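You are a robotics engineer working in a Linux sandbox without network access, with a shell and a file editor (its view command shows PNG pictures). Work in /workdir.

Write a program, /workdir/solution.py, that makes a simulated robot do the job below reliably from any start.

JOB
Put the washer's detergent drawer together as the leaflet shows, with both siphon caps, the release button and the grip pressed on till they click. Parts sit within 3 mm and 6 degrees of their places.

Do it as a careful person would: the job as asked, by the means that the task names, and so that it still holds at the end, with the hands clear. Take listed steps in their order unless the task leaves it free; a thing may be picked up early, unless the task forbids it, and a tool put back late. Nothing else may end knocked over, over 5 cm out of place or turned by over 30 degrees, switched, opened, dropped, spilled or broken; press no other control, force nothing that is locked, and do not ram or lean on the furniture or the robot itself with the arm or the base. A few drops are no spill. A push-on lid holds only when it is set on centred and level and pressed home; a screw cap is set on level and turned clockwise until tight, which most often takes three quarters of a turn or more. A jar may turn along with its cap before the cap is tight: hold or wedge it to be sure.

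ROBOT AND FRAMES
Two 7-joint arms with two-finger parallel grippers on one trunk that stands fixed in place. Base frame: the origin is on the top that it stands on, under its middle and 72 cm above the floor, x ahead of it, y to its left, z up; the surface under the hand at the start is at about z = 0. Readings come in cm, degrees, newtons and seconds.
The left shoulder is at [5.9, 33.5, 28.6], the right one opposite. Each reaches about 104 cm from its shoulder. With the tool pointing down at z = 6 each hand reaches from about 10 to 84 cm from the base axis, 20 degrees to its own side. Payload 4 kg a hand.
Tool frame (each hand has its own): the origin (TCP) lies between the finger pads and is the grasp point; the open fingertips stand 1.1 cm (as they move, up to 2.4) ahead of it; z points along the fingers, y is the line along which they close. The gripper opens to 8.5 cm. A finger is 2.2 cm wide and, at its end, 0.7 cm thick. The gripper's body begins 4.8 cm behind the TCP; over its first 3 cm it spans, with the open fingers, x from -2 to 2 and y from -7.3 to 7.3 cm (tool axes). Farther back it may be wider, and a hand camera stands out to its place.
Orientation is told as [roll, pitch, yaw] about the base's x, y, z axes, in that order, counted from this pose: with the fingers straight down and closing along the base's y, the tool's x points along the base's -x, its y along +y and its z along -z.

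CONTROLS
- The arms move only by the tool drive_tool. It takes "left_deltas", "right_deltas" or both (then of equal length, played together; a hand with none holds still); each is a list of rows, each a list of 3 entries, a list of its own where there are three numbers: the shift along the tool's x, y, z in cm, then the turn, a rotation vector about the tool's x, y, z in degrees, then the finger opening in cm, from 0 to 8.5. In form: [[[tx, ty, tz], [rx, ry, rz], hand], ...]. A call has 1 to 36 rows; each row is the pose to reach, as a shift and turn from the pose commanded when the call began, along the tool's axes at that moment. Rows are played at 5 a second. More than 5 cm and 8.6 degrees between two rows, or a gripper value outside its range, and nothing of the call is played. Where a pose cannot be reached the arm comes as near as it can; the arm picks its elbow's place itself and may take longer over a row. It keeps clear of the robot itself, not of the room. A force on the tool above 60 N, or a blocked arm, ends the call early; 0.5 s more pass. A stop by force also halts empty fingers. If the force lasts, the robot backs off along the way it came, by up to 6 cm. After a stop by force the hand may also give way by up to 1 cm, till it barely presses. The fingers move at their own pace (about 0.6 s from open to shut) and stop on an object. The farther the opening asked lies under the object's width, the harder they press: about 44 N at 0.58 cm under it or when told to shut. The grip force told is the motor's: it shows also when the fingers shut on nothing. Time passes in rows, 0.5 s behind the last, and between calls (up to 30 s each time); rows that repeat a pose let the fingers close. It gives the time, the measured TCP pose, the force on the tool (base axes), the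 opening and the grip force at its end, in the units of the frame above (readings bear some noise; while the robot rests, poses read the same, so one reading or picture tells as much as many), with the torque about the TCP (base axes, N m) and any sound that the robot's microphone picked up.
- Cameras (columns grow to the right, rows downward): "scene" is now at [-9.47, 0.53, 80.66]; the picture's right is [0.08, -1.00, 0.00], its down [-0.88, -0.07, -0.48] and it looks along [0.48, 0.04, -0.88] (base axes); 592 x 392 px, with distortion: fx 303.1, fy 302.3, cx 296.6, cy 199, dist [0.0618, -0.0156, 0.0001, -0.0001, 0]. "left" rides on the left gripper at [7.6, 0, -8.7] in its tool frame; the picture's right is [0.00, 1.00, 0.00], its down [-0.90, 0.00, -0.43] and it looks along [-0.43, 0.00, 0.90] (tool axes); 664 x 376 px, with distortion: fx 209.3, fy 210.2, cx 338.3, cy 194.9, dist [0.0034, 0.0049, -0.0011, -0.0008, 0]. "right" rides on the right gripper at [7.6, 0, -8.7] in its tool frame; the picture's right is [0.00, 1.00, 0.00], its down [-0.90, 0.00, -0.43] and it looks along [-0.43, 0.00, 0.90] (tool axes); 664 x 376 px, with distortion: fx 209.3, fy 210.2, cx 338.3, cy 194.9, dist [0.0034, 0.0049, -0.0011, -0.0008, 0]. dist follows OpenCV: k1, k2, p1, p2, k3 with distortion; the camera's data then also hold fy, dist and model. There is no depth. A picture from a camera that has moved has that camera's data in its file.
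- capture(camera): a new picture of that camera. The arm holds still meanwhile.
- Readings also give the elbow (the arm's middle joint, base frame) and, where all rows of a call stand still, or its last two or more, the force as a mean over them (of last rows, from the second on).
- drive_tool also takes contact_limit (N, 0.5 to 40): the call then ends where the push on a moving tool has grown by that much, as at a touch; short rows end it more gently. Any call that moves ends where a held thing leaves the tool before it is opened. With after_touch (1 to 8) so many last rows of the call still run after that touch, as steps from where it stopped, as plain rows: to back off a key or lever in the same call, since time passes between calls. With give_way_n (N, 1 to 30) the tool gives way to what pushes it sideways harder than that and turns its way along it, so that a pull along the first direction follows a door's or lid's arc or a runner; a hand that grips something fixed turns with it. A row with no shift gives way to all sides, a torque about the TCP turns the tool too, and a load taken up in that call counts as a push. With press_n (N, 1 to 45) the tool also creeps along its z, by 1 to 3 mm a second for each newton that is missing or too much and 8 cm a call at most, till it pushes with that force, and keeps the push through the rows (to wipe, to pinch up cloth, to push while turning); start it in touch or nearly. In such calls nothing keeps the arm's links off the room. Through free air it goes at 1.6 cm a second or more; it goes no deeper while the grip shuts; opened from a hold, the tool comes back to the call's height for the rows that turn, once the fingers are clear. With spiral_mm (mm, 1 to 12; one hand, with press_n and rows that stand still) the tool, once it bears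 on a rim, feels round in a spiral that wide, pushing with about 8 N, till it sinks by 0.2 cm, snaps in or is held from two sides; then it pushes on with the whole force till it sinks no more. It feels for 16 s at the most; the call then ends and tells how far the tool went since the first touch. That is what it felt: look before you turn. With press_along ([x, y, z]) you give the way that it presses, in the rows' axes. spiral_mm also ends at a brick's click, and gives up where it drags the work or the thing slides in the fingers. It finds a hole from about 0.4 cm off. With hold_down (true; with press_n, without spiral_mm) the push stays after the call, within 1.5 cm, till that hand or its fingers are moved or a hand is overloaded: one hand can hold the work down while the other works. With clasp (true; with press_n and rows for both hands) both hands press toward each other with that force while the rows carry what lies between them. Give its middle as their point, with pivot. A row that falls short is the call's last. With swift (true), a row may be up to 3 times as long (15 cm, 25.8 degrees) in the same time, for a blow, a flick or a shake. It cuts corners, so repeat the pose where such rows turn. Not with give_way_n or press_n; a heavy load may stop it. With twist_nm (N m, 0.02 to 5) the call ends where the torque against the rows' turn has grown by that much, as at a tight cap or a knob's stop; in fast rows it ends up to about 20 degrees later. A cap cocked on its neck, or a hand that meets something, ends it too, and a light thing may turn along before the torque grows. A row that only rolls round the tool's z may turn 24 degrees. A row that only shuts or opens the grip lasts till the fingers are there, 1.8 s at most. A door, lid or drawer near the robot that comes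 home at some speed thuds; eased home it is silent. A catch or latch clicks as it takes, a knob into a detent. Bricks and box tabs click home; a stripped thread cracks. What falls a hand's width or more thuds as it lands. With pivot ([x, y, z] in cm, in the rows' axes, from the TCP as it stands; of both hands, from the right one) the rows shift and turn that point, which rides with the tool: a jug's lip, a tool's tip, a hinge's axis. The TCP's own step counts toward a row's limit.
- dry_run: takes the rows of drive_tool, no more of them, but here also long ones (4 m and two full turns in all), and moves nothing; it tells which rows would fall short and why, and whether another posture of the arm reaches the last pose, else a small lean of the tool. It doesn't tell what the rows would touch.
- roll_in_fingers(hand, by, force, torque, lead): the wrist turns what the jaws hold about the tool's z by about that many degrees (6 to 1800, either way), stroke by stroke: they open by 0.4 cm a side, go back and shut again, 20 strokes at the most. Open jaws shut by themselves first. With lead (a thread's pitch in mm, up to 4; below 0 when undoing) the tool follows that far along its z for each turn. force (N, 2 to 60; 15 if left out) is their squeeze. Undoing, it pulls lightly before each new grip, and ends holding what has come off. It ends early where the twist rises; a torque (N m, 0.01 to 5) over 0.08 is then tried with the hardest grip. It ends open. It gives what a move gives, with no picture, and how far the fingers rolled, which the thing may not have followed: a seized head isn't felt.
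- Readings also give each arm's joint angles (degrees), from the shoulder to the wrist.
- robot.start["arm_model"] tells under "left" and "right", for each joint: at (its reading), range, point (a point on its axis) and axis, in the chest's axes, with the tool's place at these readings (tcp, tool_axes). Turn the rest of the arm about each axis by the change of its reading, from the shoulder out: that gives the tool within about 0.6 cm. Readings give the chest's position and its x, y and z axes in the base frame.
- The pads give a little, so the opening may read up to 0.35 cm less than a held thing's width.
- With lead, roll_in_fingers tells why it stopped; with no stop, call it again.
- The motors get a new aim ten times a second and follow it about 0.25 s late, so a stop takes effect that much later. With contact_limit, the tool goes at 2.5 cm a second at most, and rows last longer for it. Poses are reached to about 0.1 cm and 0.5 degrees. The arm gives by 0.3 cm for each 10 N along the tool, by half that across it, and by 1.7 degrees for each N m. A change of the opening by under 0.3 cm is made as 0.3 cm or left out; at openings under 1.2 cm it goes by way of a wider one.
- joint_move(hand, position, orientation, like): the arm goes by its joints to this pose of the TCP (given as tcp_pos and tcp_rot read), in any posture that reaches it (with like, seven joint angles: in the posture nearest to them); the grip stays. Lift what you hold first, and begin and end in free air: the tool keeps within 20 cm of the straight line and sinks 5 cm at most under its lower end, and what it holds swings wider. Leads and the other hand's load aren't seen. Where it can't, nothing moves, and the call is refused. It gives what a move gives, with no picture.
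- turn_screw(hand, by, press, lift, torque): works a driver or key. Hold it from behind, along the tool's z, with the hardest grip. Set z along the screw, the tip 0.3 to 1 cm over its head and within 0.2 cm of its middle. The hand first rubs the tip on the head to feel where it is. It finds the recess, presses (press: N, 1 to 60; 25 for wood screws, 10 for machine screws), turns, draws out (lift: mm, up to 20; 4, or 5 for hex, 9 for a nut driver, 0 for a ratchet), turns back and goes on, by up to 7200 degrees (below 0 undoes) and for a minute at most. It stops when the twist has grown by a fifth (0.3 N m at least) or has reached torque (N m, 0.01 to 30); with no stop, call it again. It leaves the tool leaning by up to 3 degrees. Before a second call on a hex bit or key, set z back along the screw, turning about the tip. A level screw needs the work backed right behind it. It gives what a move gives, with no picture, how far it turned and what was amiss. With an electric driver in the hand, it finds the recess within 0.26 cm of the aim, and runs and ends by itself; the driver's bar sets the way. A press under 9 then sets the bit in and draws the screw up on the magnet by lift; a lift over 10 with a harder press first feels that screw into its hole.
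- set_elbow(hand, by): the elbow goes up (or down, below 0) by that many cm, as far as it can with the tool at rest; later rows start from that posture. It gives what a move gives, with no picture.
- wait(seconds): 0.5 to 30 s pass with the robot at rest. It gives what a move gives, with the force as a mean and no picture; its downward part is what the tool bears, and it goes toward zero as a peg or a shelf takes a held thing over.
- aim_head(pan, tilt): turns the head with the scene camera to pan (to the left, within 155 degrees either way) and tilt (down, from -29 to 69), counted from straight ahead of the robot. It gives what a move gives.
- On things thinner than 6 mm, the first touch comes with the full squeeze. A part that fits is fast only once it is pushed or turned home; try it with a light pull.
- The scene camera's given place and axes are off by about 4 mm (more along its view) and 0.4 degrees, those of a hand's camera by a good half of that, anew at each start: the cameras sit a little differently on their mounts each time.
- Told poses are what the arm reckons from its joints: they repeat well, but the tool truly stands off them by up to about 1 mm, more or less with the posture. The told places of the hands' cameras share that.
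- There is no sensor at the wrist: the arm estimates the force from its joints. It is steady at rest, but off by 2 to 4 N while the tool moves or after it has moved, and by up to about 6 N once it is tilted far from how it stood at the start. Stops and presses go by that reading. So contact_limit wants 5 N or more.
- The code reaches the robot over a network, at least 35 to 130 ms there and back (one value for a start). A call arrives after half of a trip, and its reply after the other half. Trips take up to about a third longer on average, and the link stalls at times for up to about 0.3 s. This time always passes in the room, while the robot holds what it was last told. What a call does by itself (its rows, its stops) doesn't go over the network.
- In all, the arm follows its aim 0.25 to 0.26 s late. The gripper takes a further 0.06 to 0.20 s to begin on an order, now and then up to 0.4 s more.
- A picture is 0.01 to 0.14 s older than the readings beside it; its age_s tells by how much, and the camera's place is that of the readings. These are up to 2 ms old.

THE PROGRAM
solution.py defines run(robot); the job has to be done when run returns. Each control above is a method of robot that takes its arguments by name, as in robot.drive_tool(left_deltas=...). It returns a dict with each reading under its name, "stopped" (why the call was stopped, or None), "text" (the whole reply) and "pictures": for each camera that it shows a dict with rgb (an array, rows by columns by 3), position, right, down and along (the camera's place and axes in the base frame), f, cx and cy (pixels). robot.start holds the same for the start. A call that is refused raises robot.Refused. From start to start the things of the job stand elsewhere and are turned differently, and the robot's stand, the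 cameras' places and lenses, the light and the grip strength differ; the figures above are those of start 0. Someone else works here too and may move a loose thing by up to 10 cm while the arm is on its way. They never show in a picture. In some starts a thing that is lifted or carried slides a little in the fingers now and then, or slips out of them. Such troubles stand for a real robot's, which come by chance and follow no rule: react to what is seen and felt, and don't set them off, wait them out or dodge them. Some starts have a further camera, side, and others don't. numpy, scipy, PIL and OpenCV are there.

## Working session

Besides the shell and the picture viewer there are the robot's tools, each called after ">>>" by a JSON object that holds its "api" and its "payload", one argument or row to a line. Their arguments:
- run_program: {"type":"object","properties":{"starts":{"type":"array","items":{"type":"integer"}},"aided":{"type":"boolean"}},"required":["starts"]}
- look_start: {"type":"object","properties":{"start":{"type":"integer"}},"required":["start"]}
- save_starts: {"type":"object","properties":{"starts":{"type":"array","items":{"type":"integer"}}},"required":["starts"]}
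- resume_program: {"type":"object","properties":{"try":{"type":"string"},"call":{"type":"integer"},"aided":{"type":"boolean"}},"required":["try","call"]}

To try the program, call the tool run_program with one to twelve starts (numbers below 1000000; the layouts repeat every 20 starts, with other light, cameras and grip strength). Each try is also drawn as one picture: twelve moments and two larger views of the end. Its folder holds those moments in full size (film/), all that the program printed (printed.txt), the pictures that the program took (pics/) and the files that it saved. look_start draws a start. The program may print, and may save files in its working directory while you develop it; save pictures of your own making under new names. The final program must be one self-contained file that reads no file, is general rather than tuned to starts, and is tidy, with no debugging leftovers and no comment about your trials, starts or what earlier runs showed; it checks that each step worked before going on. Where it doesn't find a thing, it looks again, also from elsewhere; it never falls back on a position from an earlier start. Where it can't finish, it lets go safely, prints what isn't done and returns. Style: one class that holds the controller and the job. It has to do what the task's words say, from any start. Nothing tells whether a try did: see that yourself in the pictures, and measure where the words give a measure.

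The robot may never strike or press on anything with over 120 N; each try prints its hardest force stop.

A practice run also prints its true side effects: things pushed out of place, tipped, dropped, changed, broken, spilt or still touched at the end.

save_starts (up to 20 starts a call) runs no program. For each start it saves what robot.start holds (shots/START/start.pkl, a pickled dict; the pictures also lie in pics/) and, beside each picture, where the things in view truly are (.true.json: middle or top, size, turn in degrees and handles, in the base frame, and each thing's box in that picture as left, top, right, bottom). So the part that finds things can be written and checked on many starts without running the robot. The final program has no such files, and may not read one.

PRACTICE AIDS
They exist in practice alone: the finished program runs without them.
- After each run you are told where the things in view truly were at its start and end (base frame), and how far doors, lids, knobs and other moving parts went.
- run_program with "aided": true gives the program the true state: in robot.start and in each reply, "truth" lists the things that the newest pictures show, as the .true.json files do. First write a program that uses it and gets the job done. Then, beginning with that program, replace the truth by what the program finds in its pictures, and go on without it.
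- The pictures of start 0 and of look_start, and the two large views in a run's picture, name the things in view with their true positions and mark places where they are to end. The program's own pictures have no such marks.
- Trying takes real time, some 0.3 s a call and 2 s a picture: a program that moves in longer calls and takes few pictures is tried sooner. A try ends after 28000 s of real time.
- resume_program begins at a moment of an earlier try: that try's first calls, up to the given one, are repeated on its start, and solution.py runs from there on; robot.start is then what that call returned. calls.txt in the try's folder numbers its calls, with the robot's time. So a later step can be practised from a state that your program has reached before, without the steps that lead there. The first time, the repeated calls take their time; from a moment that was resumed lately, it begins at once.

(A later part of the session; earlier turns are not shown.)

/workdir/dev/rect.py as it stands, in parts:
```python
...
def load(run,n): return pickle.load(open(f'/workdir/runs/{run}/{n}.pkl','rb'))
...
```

```bash
cd /workdir && ls -la . dev runs runs/007_start25 && cat dev/base.py && cat dev/show.py && cat dev/e4.py
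```

```text
.:
total 40
drwxr-xr-x  8 agent agent 4096 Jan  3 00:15 .
drwxr-xr-x 22 root  root  4096 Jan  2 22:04 ..
drwxr-xr-x  2 agent agent 4096 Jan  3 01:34 dev
drwxr-xr-x  2 agent agent 4096 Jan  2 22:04 pics
drwxr-xr-x 18 agent agent 4096 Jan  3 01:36 runs
drwxr-xr-x 22 agent agent 4096 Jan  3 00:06 shots
-rw-r--r--  1 agent agent 4414 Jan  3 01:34 solution.py
drwxr-xr-x  3 agent agent 4096 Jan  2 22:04 start0
drwxr-xr-x  2 agent agent 4096 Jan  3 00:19 tmp

dev:
total 68
drwxr-xr-x 2 agent agent 4096 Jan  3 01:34 .
drwxr-xr-x 8 agent agent 4096 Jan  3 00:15 ..
-rw-r--r-- 1 agent agent 2723 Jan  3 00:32 base.py
-rw-r--r-- 1 agent agent  549 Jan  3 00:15 e1.py
-rw-r--r-- 1 agent agent 1450 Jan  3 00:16 e2.py
-rw-r--r-- 1 agent agent 2737 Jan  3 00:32 e3.py
-rw-r--r-- 1 agent agent 3784 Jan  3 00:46 e4.py
-rw-r--r-- 1 agent agent 1691 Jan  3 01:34 e5.py
-rw-r--r-- 1 agent agent 2974 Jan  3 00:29 m1.pkl
-rw-r--r-- 1 agent agent  543 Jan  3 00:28 m1.py
-rw-r--r-- 1 agent agent 3452 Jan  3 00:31 m2.pkl
-rw-r--r-- 1 agent agent  847 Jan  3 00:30 m2.py
-rw-r--r-- 1 agent agent 9990 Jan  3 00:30 meas.py
-rw-r--r-- 1 agent agent 1706 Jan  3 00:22 rect.py
-rw-r--r-- 1 agent agent  582 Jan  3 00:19 show.py

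runs:
total 72
drwxr-xr-x 18 agent agent 4096 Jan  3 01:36 .
drwxr-xr-x  8 agent agent 4096 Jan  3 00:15 ..
drwxr-xr-x  4 agent agent 4096 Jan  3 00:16 002_start0
drwxr-xr-x  4 agent agent 4096 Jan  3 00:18 003_start7
drwxr-xr-x  4 agent agent 4096 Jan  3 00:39 004_start7
drwxr-xr-x  4 agent agent 4096 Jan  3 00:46 005_start0
drwxr-xr-x  4 agent agent 4096 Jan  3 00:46 005_start1
drwxr-xr-x  4 agent agent 4096 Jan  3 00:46 005_start2
drwxr-xr-x  4 agent agent 4096 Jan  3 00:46 005_start3
drwxr-xr-x  4 agent agent 4096 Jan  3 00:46 005_start4
drwxr-xr-x  4 agent agent 4096 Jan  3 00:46 005_start5
drwxr-xr-x  4 agent agent 4096 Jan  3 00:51 006_start20
drwxr-xr-x  4 agent agent 4096 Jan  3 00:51 006_start21
drwxr-xr-x  4 agent agent 4096 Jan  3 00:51 006_start22
drwxr-xr-x  4 agent agent 4096 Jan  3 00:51 006_start23
drwxr-xr-x  4 agent agent 4096 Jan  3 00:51 006_start24
drwxr-xr-x  4 agent agent 4096 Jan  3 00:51 006_start25
drwxr-xr-x  4 agent agent 4096 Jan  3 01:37 007_start25

runs/007_start25:
total 6300
drwxr-xr-x  4 agent agent    4096 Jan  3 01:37 .
drwxr-xr-x 18 agent agent    4096 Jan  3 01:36 ..
-rw-r--r--  1 agent agent     744 Jan  1  1970 calls.txt
drwxr-xr-x  2 agent agent    4096 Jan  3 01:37 film
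-rw-r--r--  1 agent agent 1458765 Jan  1  1970 film.png
-rw-r--r--  1 agent agent  749666 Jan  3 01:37 obs1.pkl
drwxr-xr-x  2 agent agent    4096 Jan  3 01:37 pics
-rw-r--r--  1 agent agent    2794 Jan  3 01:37 printed.txt
-rw-r--r--  1 agent agent  696867 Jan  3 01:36 room0.pkl
-rw-r--r--  1 agent agent  696867 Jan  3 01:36 room1.pkl
-rw-r--r--  1 agent agent  696867 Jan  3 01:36 room2.pkl
-rw-r--r--  1 agent agent  696867 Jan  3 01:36 room3.pkl
-rw-r--r--  1 agent agent  696867 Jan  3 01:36 room4.pkl
-rw-r--r--  1 agent agent  696867 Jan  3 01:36 room5.pkl
-rw-r--r--  1 agent agent    4414 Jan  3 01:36 solution.py
import numpy as np, cv2, pickle, json
from scipy.spatial.transform import Rotation as Rot
R0 = np.diag([-1.0, 1.0, -1.0])
def rot(roll=0, pitch=0, yaw=0):
    return Rot.from_euler('xyz', [roll, pitch, yaw], degrees=True).as_matrix() @ R0
class Base:
    def __init__(self, robot):
        self.robot = robot
        self.last = robot.start
        self.cmd = {h: self.pose(h) for h in ('left', 'right')}
        self.open = {h: min(8.5, robot.start[h + '_width']) for h in ('left', 'right')}
        self.shots = []
    def pose(self, h):
        return np.array(self.last[h + '_tcp_pos'], float), rot(*self.last[h + '_tcp_rot'])
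    def move(self, h, p=None, R=None, w=None, step=4.0, hold=0, **kw):
        p0, Ra = self.cmd[h]
        p = p0 if p is None else np.array(p, float)
        R = Ra if R is None else R
        w = self.open[h] if w is None else w
        rv = Rot.from_matrix(Ra.T @ R).as_rotvec(degrees=True)
        d = Ra.T @ (p - p0)
        n = int(max(1, np.ceil(np.linalg.norm(d) / step), np.ceil(np.linalg.norm(rv) / 8)))
        rows = [[list(d * k / n), list(rv * k / n), w] for k in range(1, n + 1)]
        rows += [rows[-1]] * hold
        r = self.robot.drive_tool(**{h + '_deltas': rows}, **kw)
        self.last = r
        self.open[h] = w
        self.cmd[h] = (p, R)
        if r['stopped'] or np.linalg.norm(self.pose(h)[0] - p) > 0.5:
            pass
            self.cmd[h] = self.pose(h)
        return r
    def snap(self, h, name):
        r = self.robot.capture(camera=h)
        pic = r['pictures'][h]
        pic = dict(pic); pic['name'] = name; pic['tcp'] = r.get(h + '_tcp_pos'); pic['rot'] = r.get(h + '_tcp_rot'); pic['width'] = r.get(h+'_width'); pic['truth'] = r.get('truth')
        pickle.dump(pic, open(name + '.pkl', 'wb'))
        return pic
    def view(self, h, target, dist, yaw, elev):
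        """camera looks at target from dist, heading yaw, looking down by elev"""
        R = rot(0, -(64.5 - elev), yaw)
        along = R @ np.array([-0.43, 0, 0.903])
        c = np.array(target) - dist * along
        return c - R @ np.array([7.6, 0, -8.7]), R
def tip(w): return -3.24 + np.sqrt(5.7 ** 2 - (w / 2 - .55) ** 2)
def brief(b, h, tag):
    r = b.last
    extra = [l for l in r['text'].split('\n') if not l.startswith(('left', 'right', 'time', 'chest', 'head'))]
    print(tag, r['time_s'], r[h + '_tcp_pos'], r[h + '_tcp_rot'], 'F', r[h + '_force'], 'w', r[h + '_width'], r[h + '_grip_force'], 'elb', r[h + '_elbow'][1], 'j7', r[h + '_joint angles'][6], r['stopped'], extra)
def truth(b, name):
    for t in b.last.get('truth', {}).get('things', []) if isinstance(b.last.get('truth'), dict) else b.last.get('truth', []):
        if name in t['name']: return t
import sys,cv2,pickle,numpy as np
run=sys.argv[1]; names=sys.argv[4:]; cols=int(sys.argv[2]); s=float(sys.argv[3])
ims=[]
for n in names:
    if n.endswith('.png'): a=cv2.imread(f'{run}/{n}')[::-1,::-1].copy()
    else: a=np.ascontiguousarray(pickle.load(open(f'{run}/{n}.pkl','rb'))['rgb'][::-1,::-1,::-1])
    a=cv2.resize(a,None,fx=s,fy=s,interpolation=cv2.INTER_CUBIC)
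    cv2.putText(a,n,(5,20),0,0.7,(0,255,255),2); ims.append(a)
while len(ims)%cols: ims.append(ims[0]*0)
cv2.imwrite('/workdir/tmp/a.png',np.vstack([np.hstack(ims[r:r+cols]) for r in range(0,len(ims),cols)]))
KNOWN = {}
def truth(b, name):
    for n, t in KNOWN.items():
        if name in n: return t
class B2(Base):
    held = None
    seen = {}
    def move(self, h, *a, **k):
        self.cmd[h] = self.pose(h)
        r = Base.move(self, h, *a, **k)
        tr = r['truth']['things'] if isinstance(r['truth'], dict) else r['truth']
        for t in tr:
            n = t['name']; KNOWN[n] = t
            if 'yaw' not in t: continue
            c = np.array(t['centre'], float)
            if self.held and self.held in n:
                p, R = self.pose(self.hand)
                c = R.T @ (c - p); key = n + 'H'
                yaw = t['yaw'] - self.last[self.hand + '_tcp_rot'][2]
            else:
                key = n; yaw = t['yaw']
            v = np.r_[c, yaw, t.get('tilt', 0)]
            if key in self.seen and (np.abs(v - self.seen[key]) > [.25, .25, .25, 2.5, 2.5]).any():
                print('  ##', r['time_s'], key, self.seen[key].round(1), '->', v.round(1), 'w', r[h + '_width'], 'tcp', r[h + '_tcp_pos'])
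            self.seen[key] = v
            if key != n: self.seen.pop(n, None)
        if r['stopped'] and 'changed by as much' not in r['stopped']: print('  !!', r['time_s'], r['stopped'], r[h + '_tcp_pos'], r[h + '_elbow'])
        if 'heard' in r['text']: print('  ', r['time_s'], [l for l in r['text'].split('\n') if 'heard' in l], r.get('heard'))
        return r
def run(robot):
    b = B2(robot)
    print(list(robot.start['pictures'])); b.move('left', w=8.5)
    b.move('right', [36, -20, 28], rot())
    def job(h, name, off, ztip, w, pre, dst, dz, yaw=0, press=0, clear=12.5):
        z = ztip + tip(w)
        R = rot(0, 0, yaw)
        p = b.pose(h)[0]; p[2] = max(p[2], 17)
        b.move(h, p)
        src = np.array(truth(b, name)['centre'][:2]) + off
        b.move(h, [*src, 17], R, w=pre)
        src = np.array(truth(b, name)['centre'][:2]) + off
        b.move(h, [*src, 12], R, w=pre)
        b.move(h, [*src, z], R, step=2.5, hold=1, contact_limit=10)
        b.move(h, w=0, hold=3)
        b.held = name; b.hand = h; b.move(h)
        b.move(h, [*src, z + 2], R, step=1)
        b.move(h, [*src, z + 9], R, step=3)
        body = np.array(truth(b, 'dispenser body')['centre'][:2]) - [0, .5]
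        b.move(h, [*(body + dst), z + 9], R)
        b.move(h, [*(body + dst), z + clear], R, step=2, hold=1)
        b.move(h, [*(body + dst), z + dz - 0.5], R, step=0.5, contact_limit=7)
        miss = b.pose(h)[0][2] - z - dz
        if press and abs(miss) < .6:
            b.move(h, hold=12, press_n=press)
        b.held = None
        b.move(h, w=pre, hold=2)
        p = b.pose(h)[0]; p[2] = 17
        b.move(h, p, step=2.5)
        t = truth(b, name)
        print(name, b.last['time_s'], 'miss %.2f' % miss, t['centre'], t['yaw'], t['tilt'])
    Z = np.zeros(2)
    job('left', 'softener', Z, 3.7, 1.1, 2.6, (3.425, 6.425), .4, clear=5.6)
    job('left', 'bleach', Z, 3.7, 1.1, 2.6, (3.425, -1.575), .4, clear=5.6)
    b.move('left', [45, 38, 28])
    job('right', 'prewash', Z, 4.3, .6, 2.2, (-3.425, 8.075), .4, yaw=-90, clear=5.6)
    b.move('right', [33, -15, 22], rot())
    job('left', 'blue siphon', Z, 4.2, 2.8, 4.2, (3.425, 6.425), 2.4, press=30, clear=6.5)
    job('left', 'yellow siphon', Z, 4.2, 2.8, 4.2, (3.425, -1.575), 2.4, press=30, clear=6.5)
    b.move('left', [42, 34, 24])
    job('right', 'gate', Z, 5.75, .4, 2.0, (-3.425, -.5), .4, clear=5.6)
    job('right', 'grid', Z, 5.75, .4, 2.0, (-3.425, -7.5), .4, clear=5.6)
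    job('right', 'button', Z, 2.85, 2.8, 4.0, (3.425, -8), 3, press=30, clear=5.4)
    b.move('right', [33, -15, 22], rot())
    job('left', 'front', [0, .5], 6.7, 1.4, 3.0, (0, 12.77), .2, clear=5.6)
    job('left', 'dispenser grip', Z, 1.2, 2.4, 4.0, (0, 12.77), 6.8, press=30, clear=8.3)
```

```bash
cd /workdir && cat dev/meas.py && cat dev/m2.py && cat dev/e5.py
```

```text
"""dimension measuring: bundle fit of named dimensions and camera mounts"""
import cv2,pickle,numpy as np,glob,os,sys
from scipy.spatial.transform import Rotation as Rot
from scipy.ndimage import map_coordinates
from base import rot
D=dict(bx=27,by=13.5,byaw=0,
 wall=.3,d1=2.05,d2=-5.15,d3=5.3,s1=-.45,s2=-7.3,gap=.55,rib=.3,ribd=.4,ribz=5.0,nk=3.75,hd=4.75,hy=11.5,railz=4.4,px=3.4,py=-8.0,pr=.45,pz=4.4,cr=.8,cz=2.4,
 iw=.2,ih=4.4,sw=4.2,bw=3.35,gw=2.55,id=3.2,tr=.6,tcr=.9,tcz=1.2,tabw=1.2,tabt=.25,
 hr=1.4,hh=1.0,sr=1.0,bhh=1.0,bsr=.85,
 ph=4.6,ptw=1.3,pw=3.2,pt=.2,
 fy=-.2,fh=6.8,fw=8.2,tw=2.5,tt=.3,ty=.5,cw=5.6,ci=3.85,ch=5.0,chi=4.4,
 gx=5.5,gy=1.2,gz=1.7)
def shapes(d):
    class N: pass
    n=N(); n.__dict__.update(d); w=n.wall
    body=[(-7,7,-11,11,0,.3),(-7,-7+w,-11,11,0,5),(7-w,7,-11,11,0,5),(-w/2,w/2,-11,11,0,5),(-7,7,-11,-11+w,0,5),(-7,7,11-w,11,0,5),
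      (0,7,n.d1-w/2,n.d1+w/2,0,5),(0,7,n.d2-w/2,n.d2+w/2,0,5),(-7,0,n.d3-w/2,n.d3+w/2,0,5),
      (-n.nk,n.nk,11,n.hy,0,n.railz),(-n.hd,n.hd,n.hy,12,0,n.railz)]
    for s in (n.s1,n.s2):
        for y0 in (s-n.gap/2-n.rib,s+n.gap/2):
            body+=[(-7+w,-7+w+n.ribd,y0,y0+n.rib,0,n.ribz),(-w/2-n.ribd,-w/2,y0,y0+n.rib,0,n.ribz)]
    def cup(b): return [(-n.id,n.id,-b,b,0,.2),(-n.id,-n.id+n.iw,-b,b,0,n.ih),(n.id-n.iw,n.id,-b,b,0,n.ih),(-n.id,n.id,-b,-b+n.iw,0,n.ih),(-n.id,n.id,b-n.iw,b,0,n.ih)]
    tube=[(0,0,n.tr,0,5.6),(0,0,n.tcr,0,n.tcz)]
    cap=([],[(0,0,n.hr,4.7-n.hh,4.7),(0,0,n.sr,0,4.7-n.hh)])
    plate=([(-n.pw,n.pw,-n.pt,n.pt,0,n.ph),(-n.ptw,n.ptw,-n.pt,n.pt,n.ph,6.6)],[])
    S=dict(body=(body,[(n.px,n.py,n.pr,0,n.pz),(n.px,n.py,n.cr,0,n.cz)]),soft=(cup(n.sw),tube),bleach=(cup(n.bw),tube),pre=(cup(n.gw)+[(-n.tabt,n.tabt,-n.tabw,n.tabw,0,6.2)],[]),
      bcap=cap,ycap=cap,button=([],[(0,0,n.hr,3.2-n.bhh,3.2),(0,0,n.bsr,0,3.2-n.bhh)]),gate=plate,grid=plate,
      front=([(-n.fw,n.fw,n.fy,n.fo,0,n.fh),(-n.tw,n.tw,n.ty-n.tt,n.ty+n.tt,n.fh,n.tz),(-n.cw,-n.ci,n.fc,n.fy,0,n.chi),(n.ci,n.cw,n.fc,n.fy,0,n.chi),(-n.cw,n.cw,n.fc,n.fy,n.chi,n.ch)],[]),
      grip=([(-n.gx,n.gx,-n.gy,n.gy,0,n.gz)],[]))
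    if d.get('solid'): S.update(body=([(-7,7,-11,11,0,5)]+body[9:11],[]),soft=([(-n.id,n.id,-n.sw,n.sw,0,n.ih)],[]),bleach=([(-n.id,n.id,-n.bw,n.bw,0,n.ih)],[]),pre=([(-n.id,n.id,-n.gw,n.gw,0,n.ih)],[]))
    return {k:(np.array(a,float).reshape(-1,6),np.array(b,float).reshape(-1,5)) for k,(a,b) in S.items()}
POS=dict(body=(27,13.5),soft=(40.7,30.5),bleach=(40.7,13),pre=(40.7,-16.5),gate=(30.5,-14),grid=(30.5,-20),front=(26.3,33),bcap=(41,21.5),ycap=(41,4.8),button=(21.5,-17),grip=(36.5,40))
def inside(S,P):
    B,C=S; m=np.zeros(len(P),bool)
    for b in B: m|=((P>b[0::2])&(P<b[1::2])).all(1)
    for c in C: m|=(np.hypot(P[:,0]-c[0],P[:,1]-c[1])<c[2])&(P[:,2]>c[3])&(P[:,2]<c[4])
    return m
def hidden(S,P,eye):
    B,C=S; d=eye-P; d=np.where(abs(d)<1e-9,1e-9,d); m=np.zeros(len(P),bool)
    for b in B:
        t0=(b[0::2]-P)/d; t1=(b[1::2]-P)/d
        m|=np.maximum(np.minimum(t0,t1).max(1),0)<np.minimum(np.maximum(t0,t1).min(1),1)
    for c in C:
        o=P[:,:2]-c[:2]; a=(d[:,:2]**2).sum(1); h=(o*d[:,:2]).sum(1); q=h*h-a*((o*o).sum(1)-c[2]**2); s=np.sqrt(np.maximum(q,0))
        z0=(c[3]-P[:,2])/d[:,2]; z1=(c[4]-P[:,2])/d[:,2]
        m|=(q>0)&(np.maximum(np.maximum((-h-s)/a,np.minimum(z0,z1)),0)<np.minimum(np.minimum((-h+s)/a,np.maximum(z0,z1)),1))
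    return m
def samples(S,eye,ref):
    B,C=S; P=[];T=[];A=[];Bn=[]; I=np.eye(3)
    for b,b0 in zip(B,ref[0]):
        for k in range(3):
            i,j=(k+1)%3,(k+2)%3; n=max(1,int((b0[2*k+1]-b0[2*k])/.25)); t=(np.arange(n)+.5)/n
            for si in (0,1):
                for sj in (0,1):
                    p=np.zeros((n,3)); p[:,k]=b[2*k]+t*(b[2*k+1]-b[2*k]); p[:,i]=b[2*i+si]; p[:,j]=b[2*j+sj]
                    P.append(p);T.append(np.tile(I[k],(n,1)));A.append(np.tile(I[i]*(2*si-1),(n,1)));Bn.append(np.tile(I[j]*(2*sj-1),(n,1)))
    for c,c0 in zip(C,ref[1]):
        a=np.arange(24)*np.pi/12; r=np.c_[np.cos(a),np.sin(a),0*a]
        for z,s in((c[3],-1),(c[4],1)):
            P.append(r*c[2]+[c[0],c[1],z]);T.append(np.cross(I[2],r));A.append(r);Bn.append(np.tile(I[2]*s,(24,1)))
        e=eye[:2]-c[:2]; dist=np.hypot(*e); n=max(1,int((c0[4]-c0[3])/.2)); z=c[3]+(np.arange(n)+.5)/n*(c[4]-c[3])
        for s in(-1,1):
            a=np.arctan2(e[1],e[0])+s*np.arccos(min(1,c[2]/dist)); r=np.array([np.cos(a),np.sin(a),0])
            P.append(np.c_[np.full(n,c[0]+c[2]*r[0]),np.full(n,c[1]+c[2]*r[1]),z]);T.append(np.tile(I[2],(n,1)));A.append(np.tile(r,(n,1)));Bn.append(np.tile(r*.5,(n,1)))
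    return [np.vstack(x) for x in(P,T,A,Bn)]
def cam(pic,fx):
    R=np.array([pic['right'],pic['down'],pic['along']]); c=pic['position']+fx[:3]@R
    return Rot.from_rotvec(fx[3:6],degrees=True).as_matrix()@R,c
def proj(pic,fx,P):
    R,c=cam(pic,fx); q=(P-c)@R.T; z=np.maximum(q[:,2],.5)
    x,y=q[:,0]/z,q[:,1]/z; k1,k2,p1,p2,k3=pic['dist']; r=x*x+y*y; g=(1+k1*r+k2*r*r)*(1+fx[6]/100)
    return np.stack([pic['f']*(x*g+2*p1*x*y+p2*(r+2*x*x))+pic['cx'],pic['fy']*(y*g+p1*(r+2*y*y)+2*p2*x*y)+pic['cy']],-1)
def gripper(w):
    tip=-3.24+np.sqrt(5.7**2-(w/2-.55)**2)
    return np.array([(-1.4,1.4,w/2-.3,w/2+1.1,-5,tip+.3),(-1.4,1.4,-w/2-1.1,-w/2+.3,-5,tip+.3),(-1.9,1.9,w/2-1,7,-12,tip-3.6),(-1.9,1.9,-7,-w/2+1,-12,tip-3.6),(-2,2,-5,5,-14,-5)]),np.zeros((0,5))
def edge(img,uv,n,reach):
    s=np.arange(-reach-1,reach+1.01,.25); t=np.c_[-n[:,1],n[:,0]]
    pr=0
    for k in(-1,0,1):
        q=(uv[:,None]+s[None,:,None]*n[:,None]+k*t[:,None]).astype(np.float32)
        pr=pr+cv2.remap(img,q[...,0],q[...,1],cv2.INTER_CUBIC)/3
    g=np.linalg.norm(pr[:,4:]-pr[:,:-4],axis=2); s=s[2:-2]
    pk=(g[:,1:-1]>=g[:,:-2])&(g[:,1:-1]>g[:,2:]); sc=np.where(pk,g[:,1:-1]*np.exp(-.5*(s[1:-1]/(reach*.6))**2),0)
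    i=sc.argmax(1)+1; r=np.arange(len(i)); a,b,c=g[r,i-1],g[r,i],g[r,i+1]
    return s[i]+.125*(a-c)/np.minimum(a-2*b+c,-1e-6),np.where(sc.max(1)>0,b,0)
def world(d,k): return np.array([*POS[k],.9])+[d.get(k+'_x',0),d.get(k+'_y',0),0]
def run(pics,d,free,reaches,parts=None,draw=(),perview=.03,gam=1.0):
    fix=FIX
    for p in pics:
        p['img']=(255*(p['rgb']/255.)**gam).astype(np.float32); fix.setdefault(p['cam'],np.zeros(7)); p.setdefault('sh',np.zeros(3))
    cams=list(fix); ref=shapes(d)
    for reach in reaches:
        S=shapes(d); obs=[]
        for p in pics:
            fx=fix[p['cam']]; eye=cam(p,fx)[1]+p['sh']; Rt=p['Rt']
            for k in (parts or S):
                o=world(d,k); P,T,A,B=samples(S[k],eye-o,ref[k]); e=.02
                ok=~(inside(S[k],P+e*(A-B))|inside(S[k],P+e*(B-A))&((A*B).sum(1)<.1)|inside(S[k],P+e*(A+B)))
                ok&=P[:,2]>.05
                W=P+o+e*(A+B)
                for j in S: ok&=~hidden(S[j],W-world(d,j),eye-world(d,j))
                ok&=~hidden(gripper(p['width']),(W-p['tcp'])@Rt,(eye-p['tcp'])@Rt)
                uv=proj(p,fx,P+o-p['sh']); t=proj(p,fx,P+o-p['sh']+.05*T)-uv; L=np.linalg.norm(t,axis=1)+1e-9; t/=L[:,None]
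                ok&=(uv>6).all(1)&(uv[:,0]<657)&(uv[:,1]<369)&(np.linalg.norm(P+o-eye,axis=1)<27)&(L>.15)
                if ok.sum()<5: continue
                n=np.c_[-t[:,1],t[:,0]][ok]; off,st=edge(p['img'],uv[ok],n,reach)
                obs.append((p,k,ok,n,uv[ok]+off[:,None]*n,np.clip((st-6)/30,0,1),eye-o,uv[ok]))
        def res(S,d,fix):
            out=[]
            for p,k,ok,n,tg,w,eye,_ in obs:
                if S is not None: P=samples(S[k],eye,ref[k])[0][ok]; cache[id(ok)]=P
                else: P=base[id(ok)]
                out.append(((proj(p,fix[p['cam']],P+world(d,k)-p['sh'])-tg)*n).sum(1))
            return np.concatenate(out)
        cache={}; r0=res(S,d,fix); base=dict(cache); J=[]; prior=[]; cur=[]
        for f in free:
            d2=dict(d); d2[f]=d2.get(f,0)+.01; J.append((res(shapes(d2),d2,fix)-r0)/.01); prior.append(.5); cur.append(0)
        for c in cams:
            for i in range(7):
                f2={a:b.copy() for a,b in fix.items()}; f2[c][i]+=.01; J.append((res(None,d,f2)-r0)/.01); prior.append(.5 if i<6 else FPR); cur.append(fix[c][i])
        for p in pics:
            for i in range(3):
                p['sh'][i]+=.01; J.append((res(None,d,fix)-r0)/.01); p['sh'][i]-=.01; prior.append(perview); cur.append(p['sh'][i])
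        J=np.array(J).T; w0=np.concatenate([o[5] for o in obs]); x=np.zeros(J.shape[1]); pr=1/np.array(prior)**2
        for it in range(6):
            w=w0/(1+((r0+J@x)/(reach*.25))**2)**2*.5; H=J.T@(J*w[:,None])+np.diag(pr); x=-np.linalg.solve(H,J.T@(w*r0)+pr*cur)
        for i,f in enumerate(free): d[f]=d.get(f,0)+x[i]
        i=len(free)
        for c in cams: fix[c]+=x[i:i+7]; i+=7
        for p in pics: p['sh']+=x[i:i+3]; i+=3
        print(reach,len(r0),'med',np.median(abs((r0+J@x)[w0>.5])).round(3),{c:fix[c].round(3) for c in cams})
    sd=np.sqrt(np.diag(np.linalg.inv(H)))
    print(' '.join('%s=%.3f(%.0f)'%(f,d[f],sd[i]*1000) for i,f in enumerate(free)))
    print({p['name']:tuple((p['sh']*10).round(1).tolist()) for p in pics})
    ims=[]
    for nm in draw:
        p=[q for q in pics if q['name']==nm][0]; a=cv2.resize(p['rgb'][...,::-1],None,fx=3,fy=3,interpolation=cv2.INTER_CUBIC)
        for o in obs:
            if o[0] is p:
                for u,w in zip(o[7],o[5]): cv2.circle(a,tuple(((u*3+1)*8).round().astype(int)),8,(0,0,255) if w>.3 else (255,0,255),-1,cv2.LINE_AA,3)
        ims.append(a[::-1,::-1])
    if ims: cv2.imwrite('/workdir/tmp/a.png',np.vstack(ims))
    return d,fix
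FPR=1e-3; FIX={}
def loadall(r,names=None):
    out=[]
    for f in sorted(glob.glob(f'/workdir/runs/{r}/*.pkl')):
        p=pickle.load(open(f,'rb')); Rt=0
        p['cam']=r[:3]+('R' if p['name'].startswith('r_') else 'L'); Rc=np.array([p['right'],p['down'],p['along']]); M=np.array([[0,1,0],[-.9026,0,-.4305],[-.4305,0,.9026]]); p['Rt']=Rc.T@M; p['tcp']=p['position']-p['Rt']@[7.56,0,-8.6]; p['width']=p['width'] or 8.5
        if names is None or p['name'] in names: out.append(p)
    return out
from meas import *
import meas
pics=loadall('003_start7')
d,fix,sh=pickle.load(open('m1.pkl','rb')); FIX.update(fix)
for p in pics: p['sh']=sh[p['name']]
d.update(s2=-7.2,s1=-.5,gap=.54,rib=.3,ribz=4.9,fo=1.0,fy=-.2,fc=-1.2,tz=7.6,fh=6.6,cz=2.6)
free=[k for k in d if k not in('bx','by','byaw','solid')]+['front_x','grip_x','grip_y']
d,fix=run(pics,d,free,[2.5,2,2,1.5,1.5])
pickle.dump((d,fix,{p['name']:p['sh'] for p in pics}),open('m2.pkl','wb'))
import rect
def R(n,*a,**k):
    p=[q for q in pics if q['name']==n][0]; Rm,c=cam(p,fix[p['cam']]); q=dict(p); q['right'],q['down'],q['along']=Rm; q['position']=c+p['sh']-[27,13.5,.9]
    return rect.rect(q,*a,**k)
rect.tile([R('body_c','z',5,(1,-9),(1,-7.5),90,2),R('body_top','z',5,(1,-9),(1,-7.5),90,2),R('body_b','x',3.42,(-5,-11),(6,0),110,2),R('front_top','x',3.42,(-5,-11),(6,0),110,2)],2)
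def run(robot):
    b = Base(robot)
    for i, (pan, tilt) in enumerate([(-70, 15), (0, 10), (70, 15), (-70, 55), (150, 30), (70, 55)]):
        robot.aim_head(pan=pan, tilt=tilt)
        b.snap('scene', 'room%d' % i)
    robot.aim_head(pan=0, tilt=60)
    def go(h, p, R):
        b.cmd[h] = b.pose(h)
        t = b.last['time_s']
        r = b.move(h, p, R)
        print(h, p, 'dt %.1f' % (r['time_s'] - t), 'err', (b.pose(h)[0] - p).round(2), r[h + '_joint angles'], r[h + '_elbow'], r['stopped'] or '')
    def elbow(h, by):
        r = robot.set_elbow(hand=h, by=by); b.last = r
        print('elbow', h, by, r[h + '_joint angles'], r[h + '_elbow'], r[h + '_tcp_pos'], r['stopped'] or '')
    go('right', [38, -36, 30], rot(0, 0, -45))
    go('left', [40.7, 30.5, 14], rot())
    go('left', [30, 20, 14], rot())
    go('left', [30, 0, 14], rot())
    go('left', [21.5, -17, 10], rot())
    go('left', [30.5, -20, 12], rot())
    go('left', [40.7, -16.5, 12], rot(0, 0, 90))
    go('left', [23.6, 21.6, 13], rot(0, 0, 90))
    go('left', [30, 25, 16], rot())
    go('left', [26.3, 33.5, 13], rot(0, 15, 0))
    go('left', [27, 26, 14], rot(0, 15, 0))
    go('left', [36.5, 40, 13], rot())
    go('left', [36.5, 40, 7], rot())
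    go('left', [36.5, 40, 14], rot())
    go('left', [27, 26, 14], rot())
    elbow('left', 10)
    go('left', [36.5, 40, 14], rot())
    elbow('left', 10)
    go('left', [30, 20, 16], rot())
    go('right', [34, -15, 22], rot(0, 0, -135))
    go('right', [34, -10, 20], rot(0, 0, -225))
    go('right', [31, 0, 16], rot(0, -20, -270))
    b.snap('right', 'obs1')
    go('right', [34, -10, 20], rot(0, 0, -225))
    go('right', [38, -36, 30], rot(0, 0, -180))
```

```bash
cd /workdir && python3 - <<'E'
import pickle,cv2,numpy as np
ims=[pickle.load(open(f'runs/007_start25/room{i}.pkl','rb'))['rgb'][...,::-1] for i in range(6)]
cv2.imwrite('tmp/room.png',np.vstack([np.hstack(ims[:3]),np.hstack(ims[3:])]))
E
python3 dev/show.py runs/007_start25 1 2 obs1; cat runs/007_start25/printed.txt
```

```text
right [38, -36, 30] dt 17.8 err [-0.05 -0.08  0.02] [-33.9, 4.3, -29.7, 104.1, 1.9, 72.1, 138.5] [7.99, -35.09, 70.59] 
left [40.7, 30.5, 14] dt 1.8 err [ 0.02 -0.14  0.  ] [-37.6, 31.6, -58.3, 117.5, 35.1, 50.4, 139.4] [22.61, 46.8, 64.7] 
left [30, 20, 14] dt 1.5 err [-0.05  0.15 -0.03] [-20.9, 22.2, -61.8, 130.2, 29.6, 42.9, 118.2] [20.0, 39.29, 67.79] 
left [30, 0, 14] dt 2.0 err [-0.05 -0.13 -0.1 ] [19.8, 35.8, -51.2, 106.8, 34.3, 54.3, 93.4] [29.1, 25.49, 63.0] 
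left [21.5, -17, 10] dt 1.7 err [0.01 0.05 0.11] [48.3, 49.3, -44.2, 86.0, 37.4, 60.1, 78.3] [27.6, 9.9, 56.38] 
left [30.5, -20, 12] dt 1.1 err [ 0.07 -0.03 -0.07] [44.9, 54.6, -44.0, 69.4, 36.8, 70.1, 91.2] [30.61, 9.54, 53.29] 
left [40.7, -16.5, 12] dt 3.0 err [ 0.05 -0.05  0.1 ] [44.1, 51.3, -23.4, 65.3, 19.8, 66.6, 22.8] [29.9, 10.72, 55.09] 
left [23.6, 21.6, 13] dt 3.0 err [0.13 0.13 0.21] [3.5, 7.0, -31.1, 140.9, 6.6, 33.3, 50.3] [10.83, 33.29, 70.4] 
left [30, 25, 16] dt 2.9 err [ 0.11 -0.04 -0.03] [-19.7, 9.7, -42.2, 130.9, 9.5, 42.5, 151.0] [12.0, 35.88, 70.11] 
left [26.3, 33.5, 13] dt 1.2 err [-0.15  0.02  0.03] [-32.3, 19.4, -38.6, 130.8, 14.0, 49.6, 163.2] [17.12, 40.89, 68.4] 
left [27, 26, 14] dt 1.1 err [ 0.06 -0.03 -0.02] [-19.7, 20.8, -41.8, 127.0, 10.8, 51.9, 150.1] [19.5, 38.51, 68.11] 
left [36.5, 40, 13] dt 1.7 err [ 0.04  0.05 -0.08] [-48.7, 23.8, -45.5, 124.3, 25.3, 41.5, 166.5] [16.4, 45.9, 67.29] 
left [36.5, 40, 7] dt 1.2 err [ 0.   -0.07 -0.02] [-41.3, 31.6, -37.7, 128.5, 37.4, 31.3, 154.9] [21.9, 47.91, 64.58] 
left [36.5, 40, 14] dt 0.9 err [-0.01 -0.03  0.11] [-53.7, 24.2, -53.0, 123.7, 28.3, 44.7, 162.0] [15.31, 46.99, 67.2] 
left [27, 26, 14] dt 1.7 err [-0.01  0.03 -0.02] [-36.4, 12.6, -61.7, 137.9, 18.5, 37.3, 140.5] [12.4, 38.8, 69.79] 
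elbow left 10 [-20.5, 8.2, -42.0, 138.2, 9.2, 35.9, 151.4] [11.0, 35.61, 70.3] [27.01, 26.02, 13.97] 
left [36.5, 40, 14] dt 2.3 err [-0.02 -0.07 -0.07] [-47.0, 21.0, -42.7, 124.0, 21.1, 42.1, 170.4] [15.49, 44.2, 68.0] 
elbow left 10 [-47.1, 21.0, -42.7, 124.0, 21.1, 42.1, 170.4] [15.49, 44.2, 68.0] [36.48, 39.94, 13.94] 
left [30, 20, 16] dt 2.5 err [0.08 0.1  0.  ] [-17.5, 15.3, -53.3, 127.7, 17.0, 44.5, 132.8] [15.9, 36.89, 69.29] 
right [34, -15, 22] dt 3.1 err [-0.01 -0.03 -0.09] [14.4, 11.0, -21.6, 112.8, 5.2, 57.4, 6.4] [13.72, -31.6, 69.9] 
right [34, -10, 20] dt 3.0 err [ 0.    0.05 -0.02] [32.8, 15.0, -7.8, 110.8, 2.3, 54.2, -86.6] [15.4, -27.58, 69.18] 
right [31, 0, 16] dt 1.9 err [ 0.02  0.02 -0.02] [35.2, 18.1, -8.1, 120.6, -24.5, 30.1, -112.5] [16.91, -25.91, 68.6] 
right [34, -10, 20] dt 2.2 err [-0.02 -0.09  0.02] [33.4, 14.8, -7.0, 111.0, 2.3, 54.2, -86.6] [15.21, -27.6, 69.31] 
right [38, -36, 30] dt 2.2 err [-0.05 -0.09  0.1 ] [-14.6, 3.2, -9.1, 104.5, 0.3, 72.3, 5.5] [8.1, -34.12, 70.6] 
```

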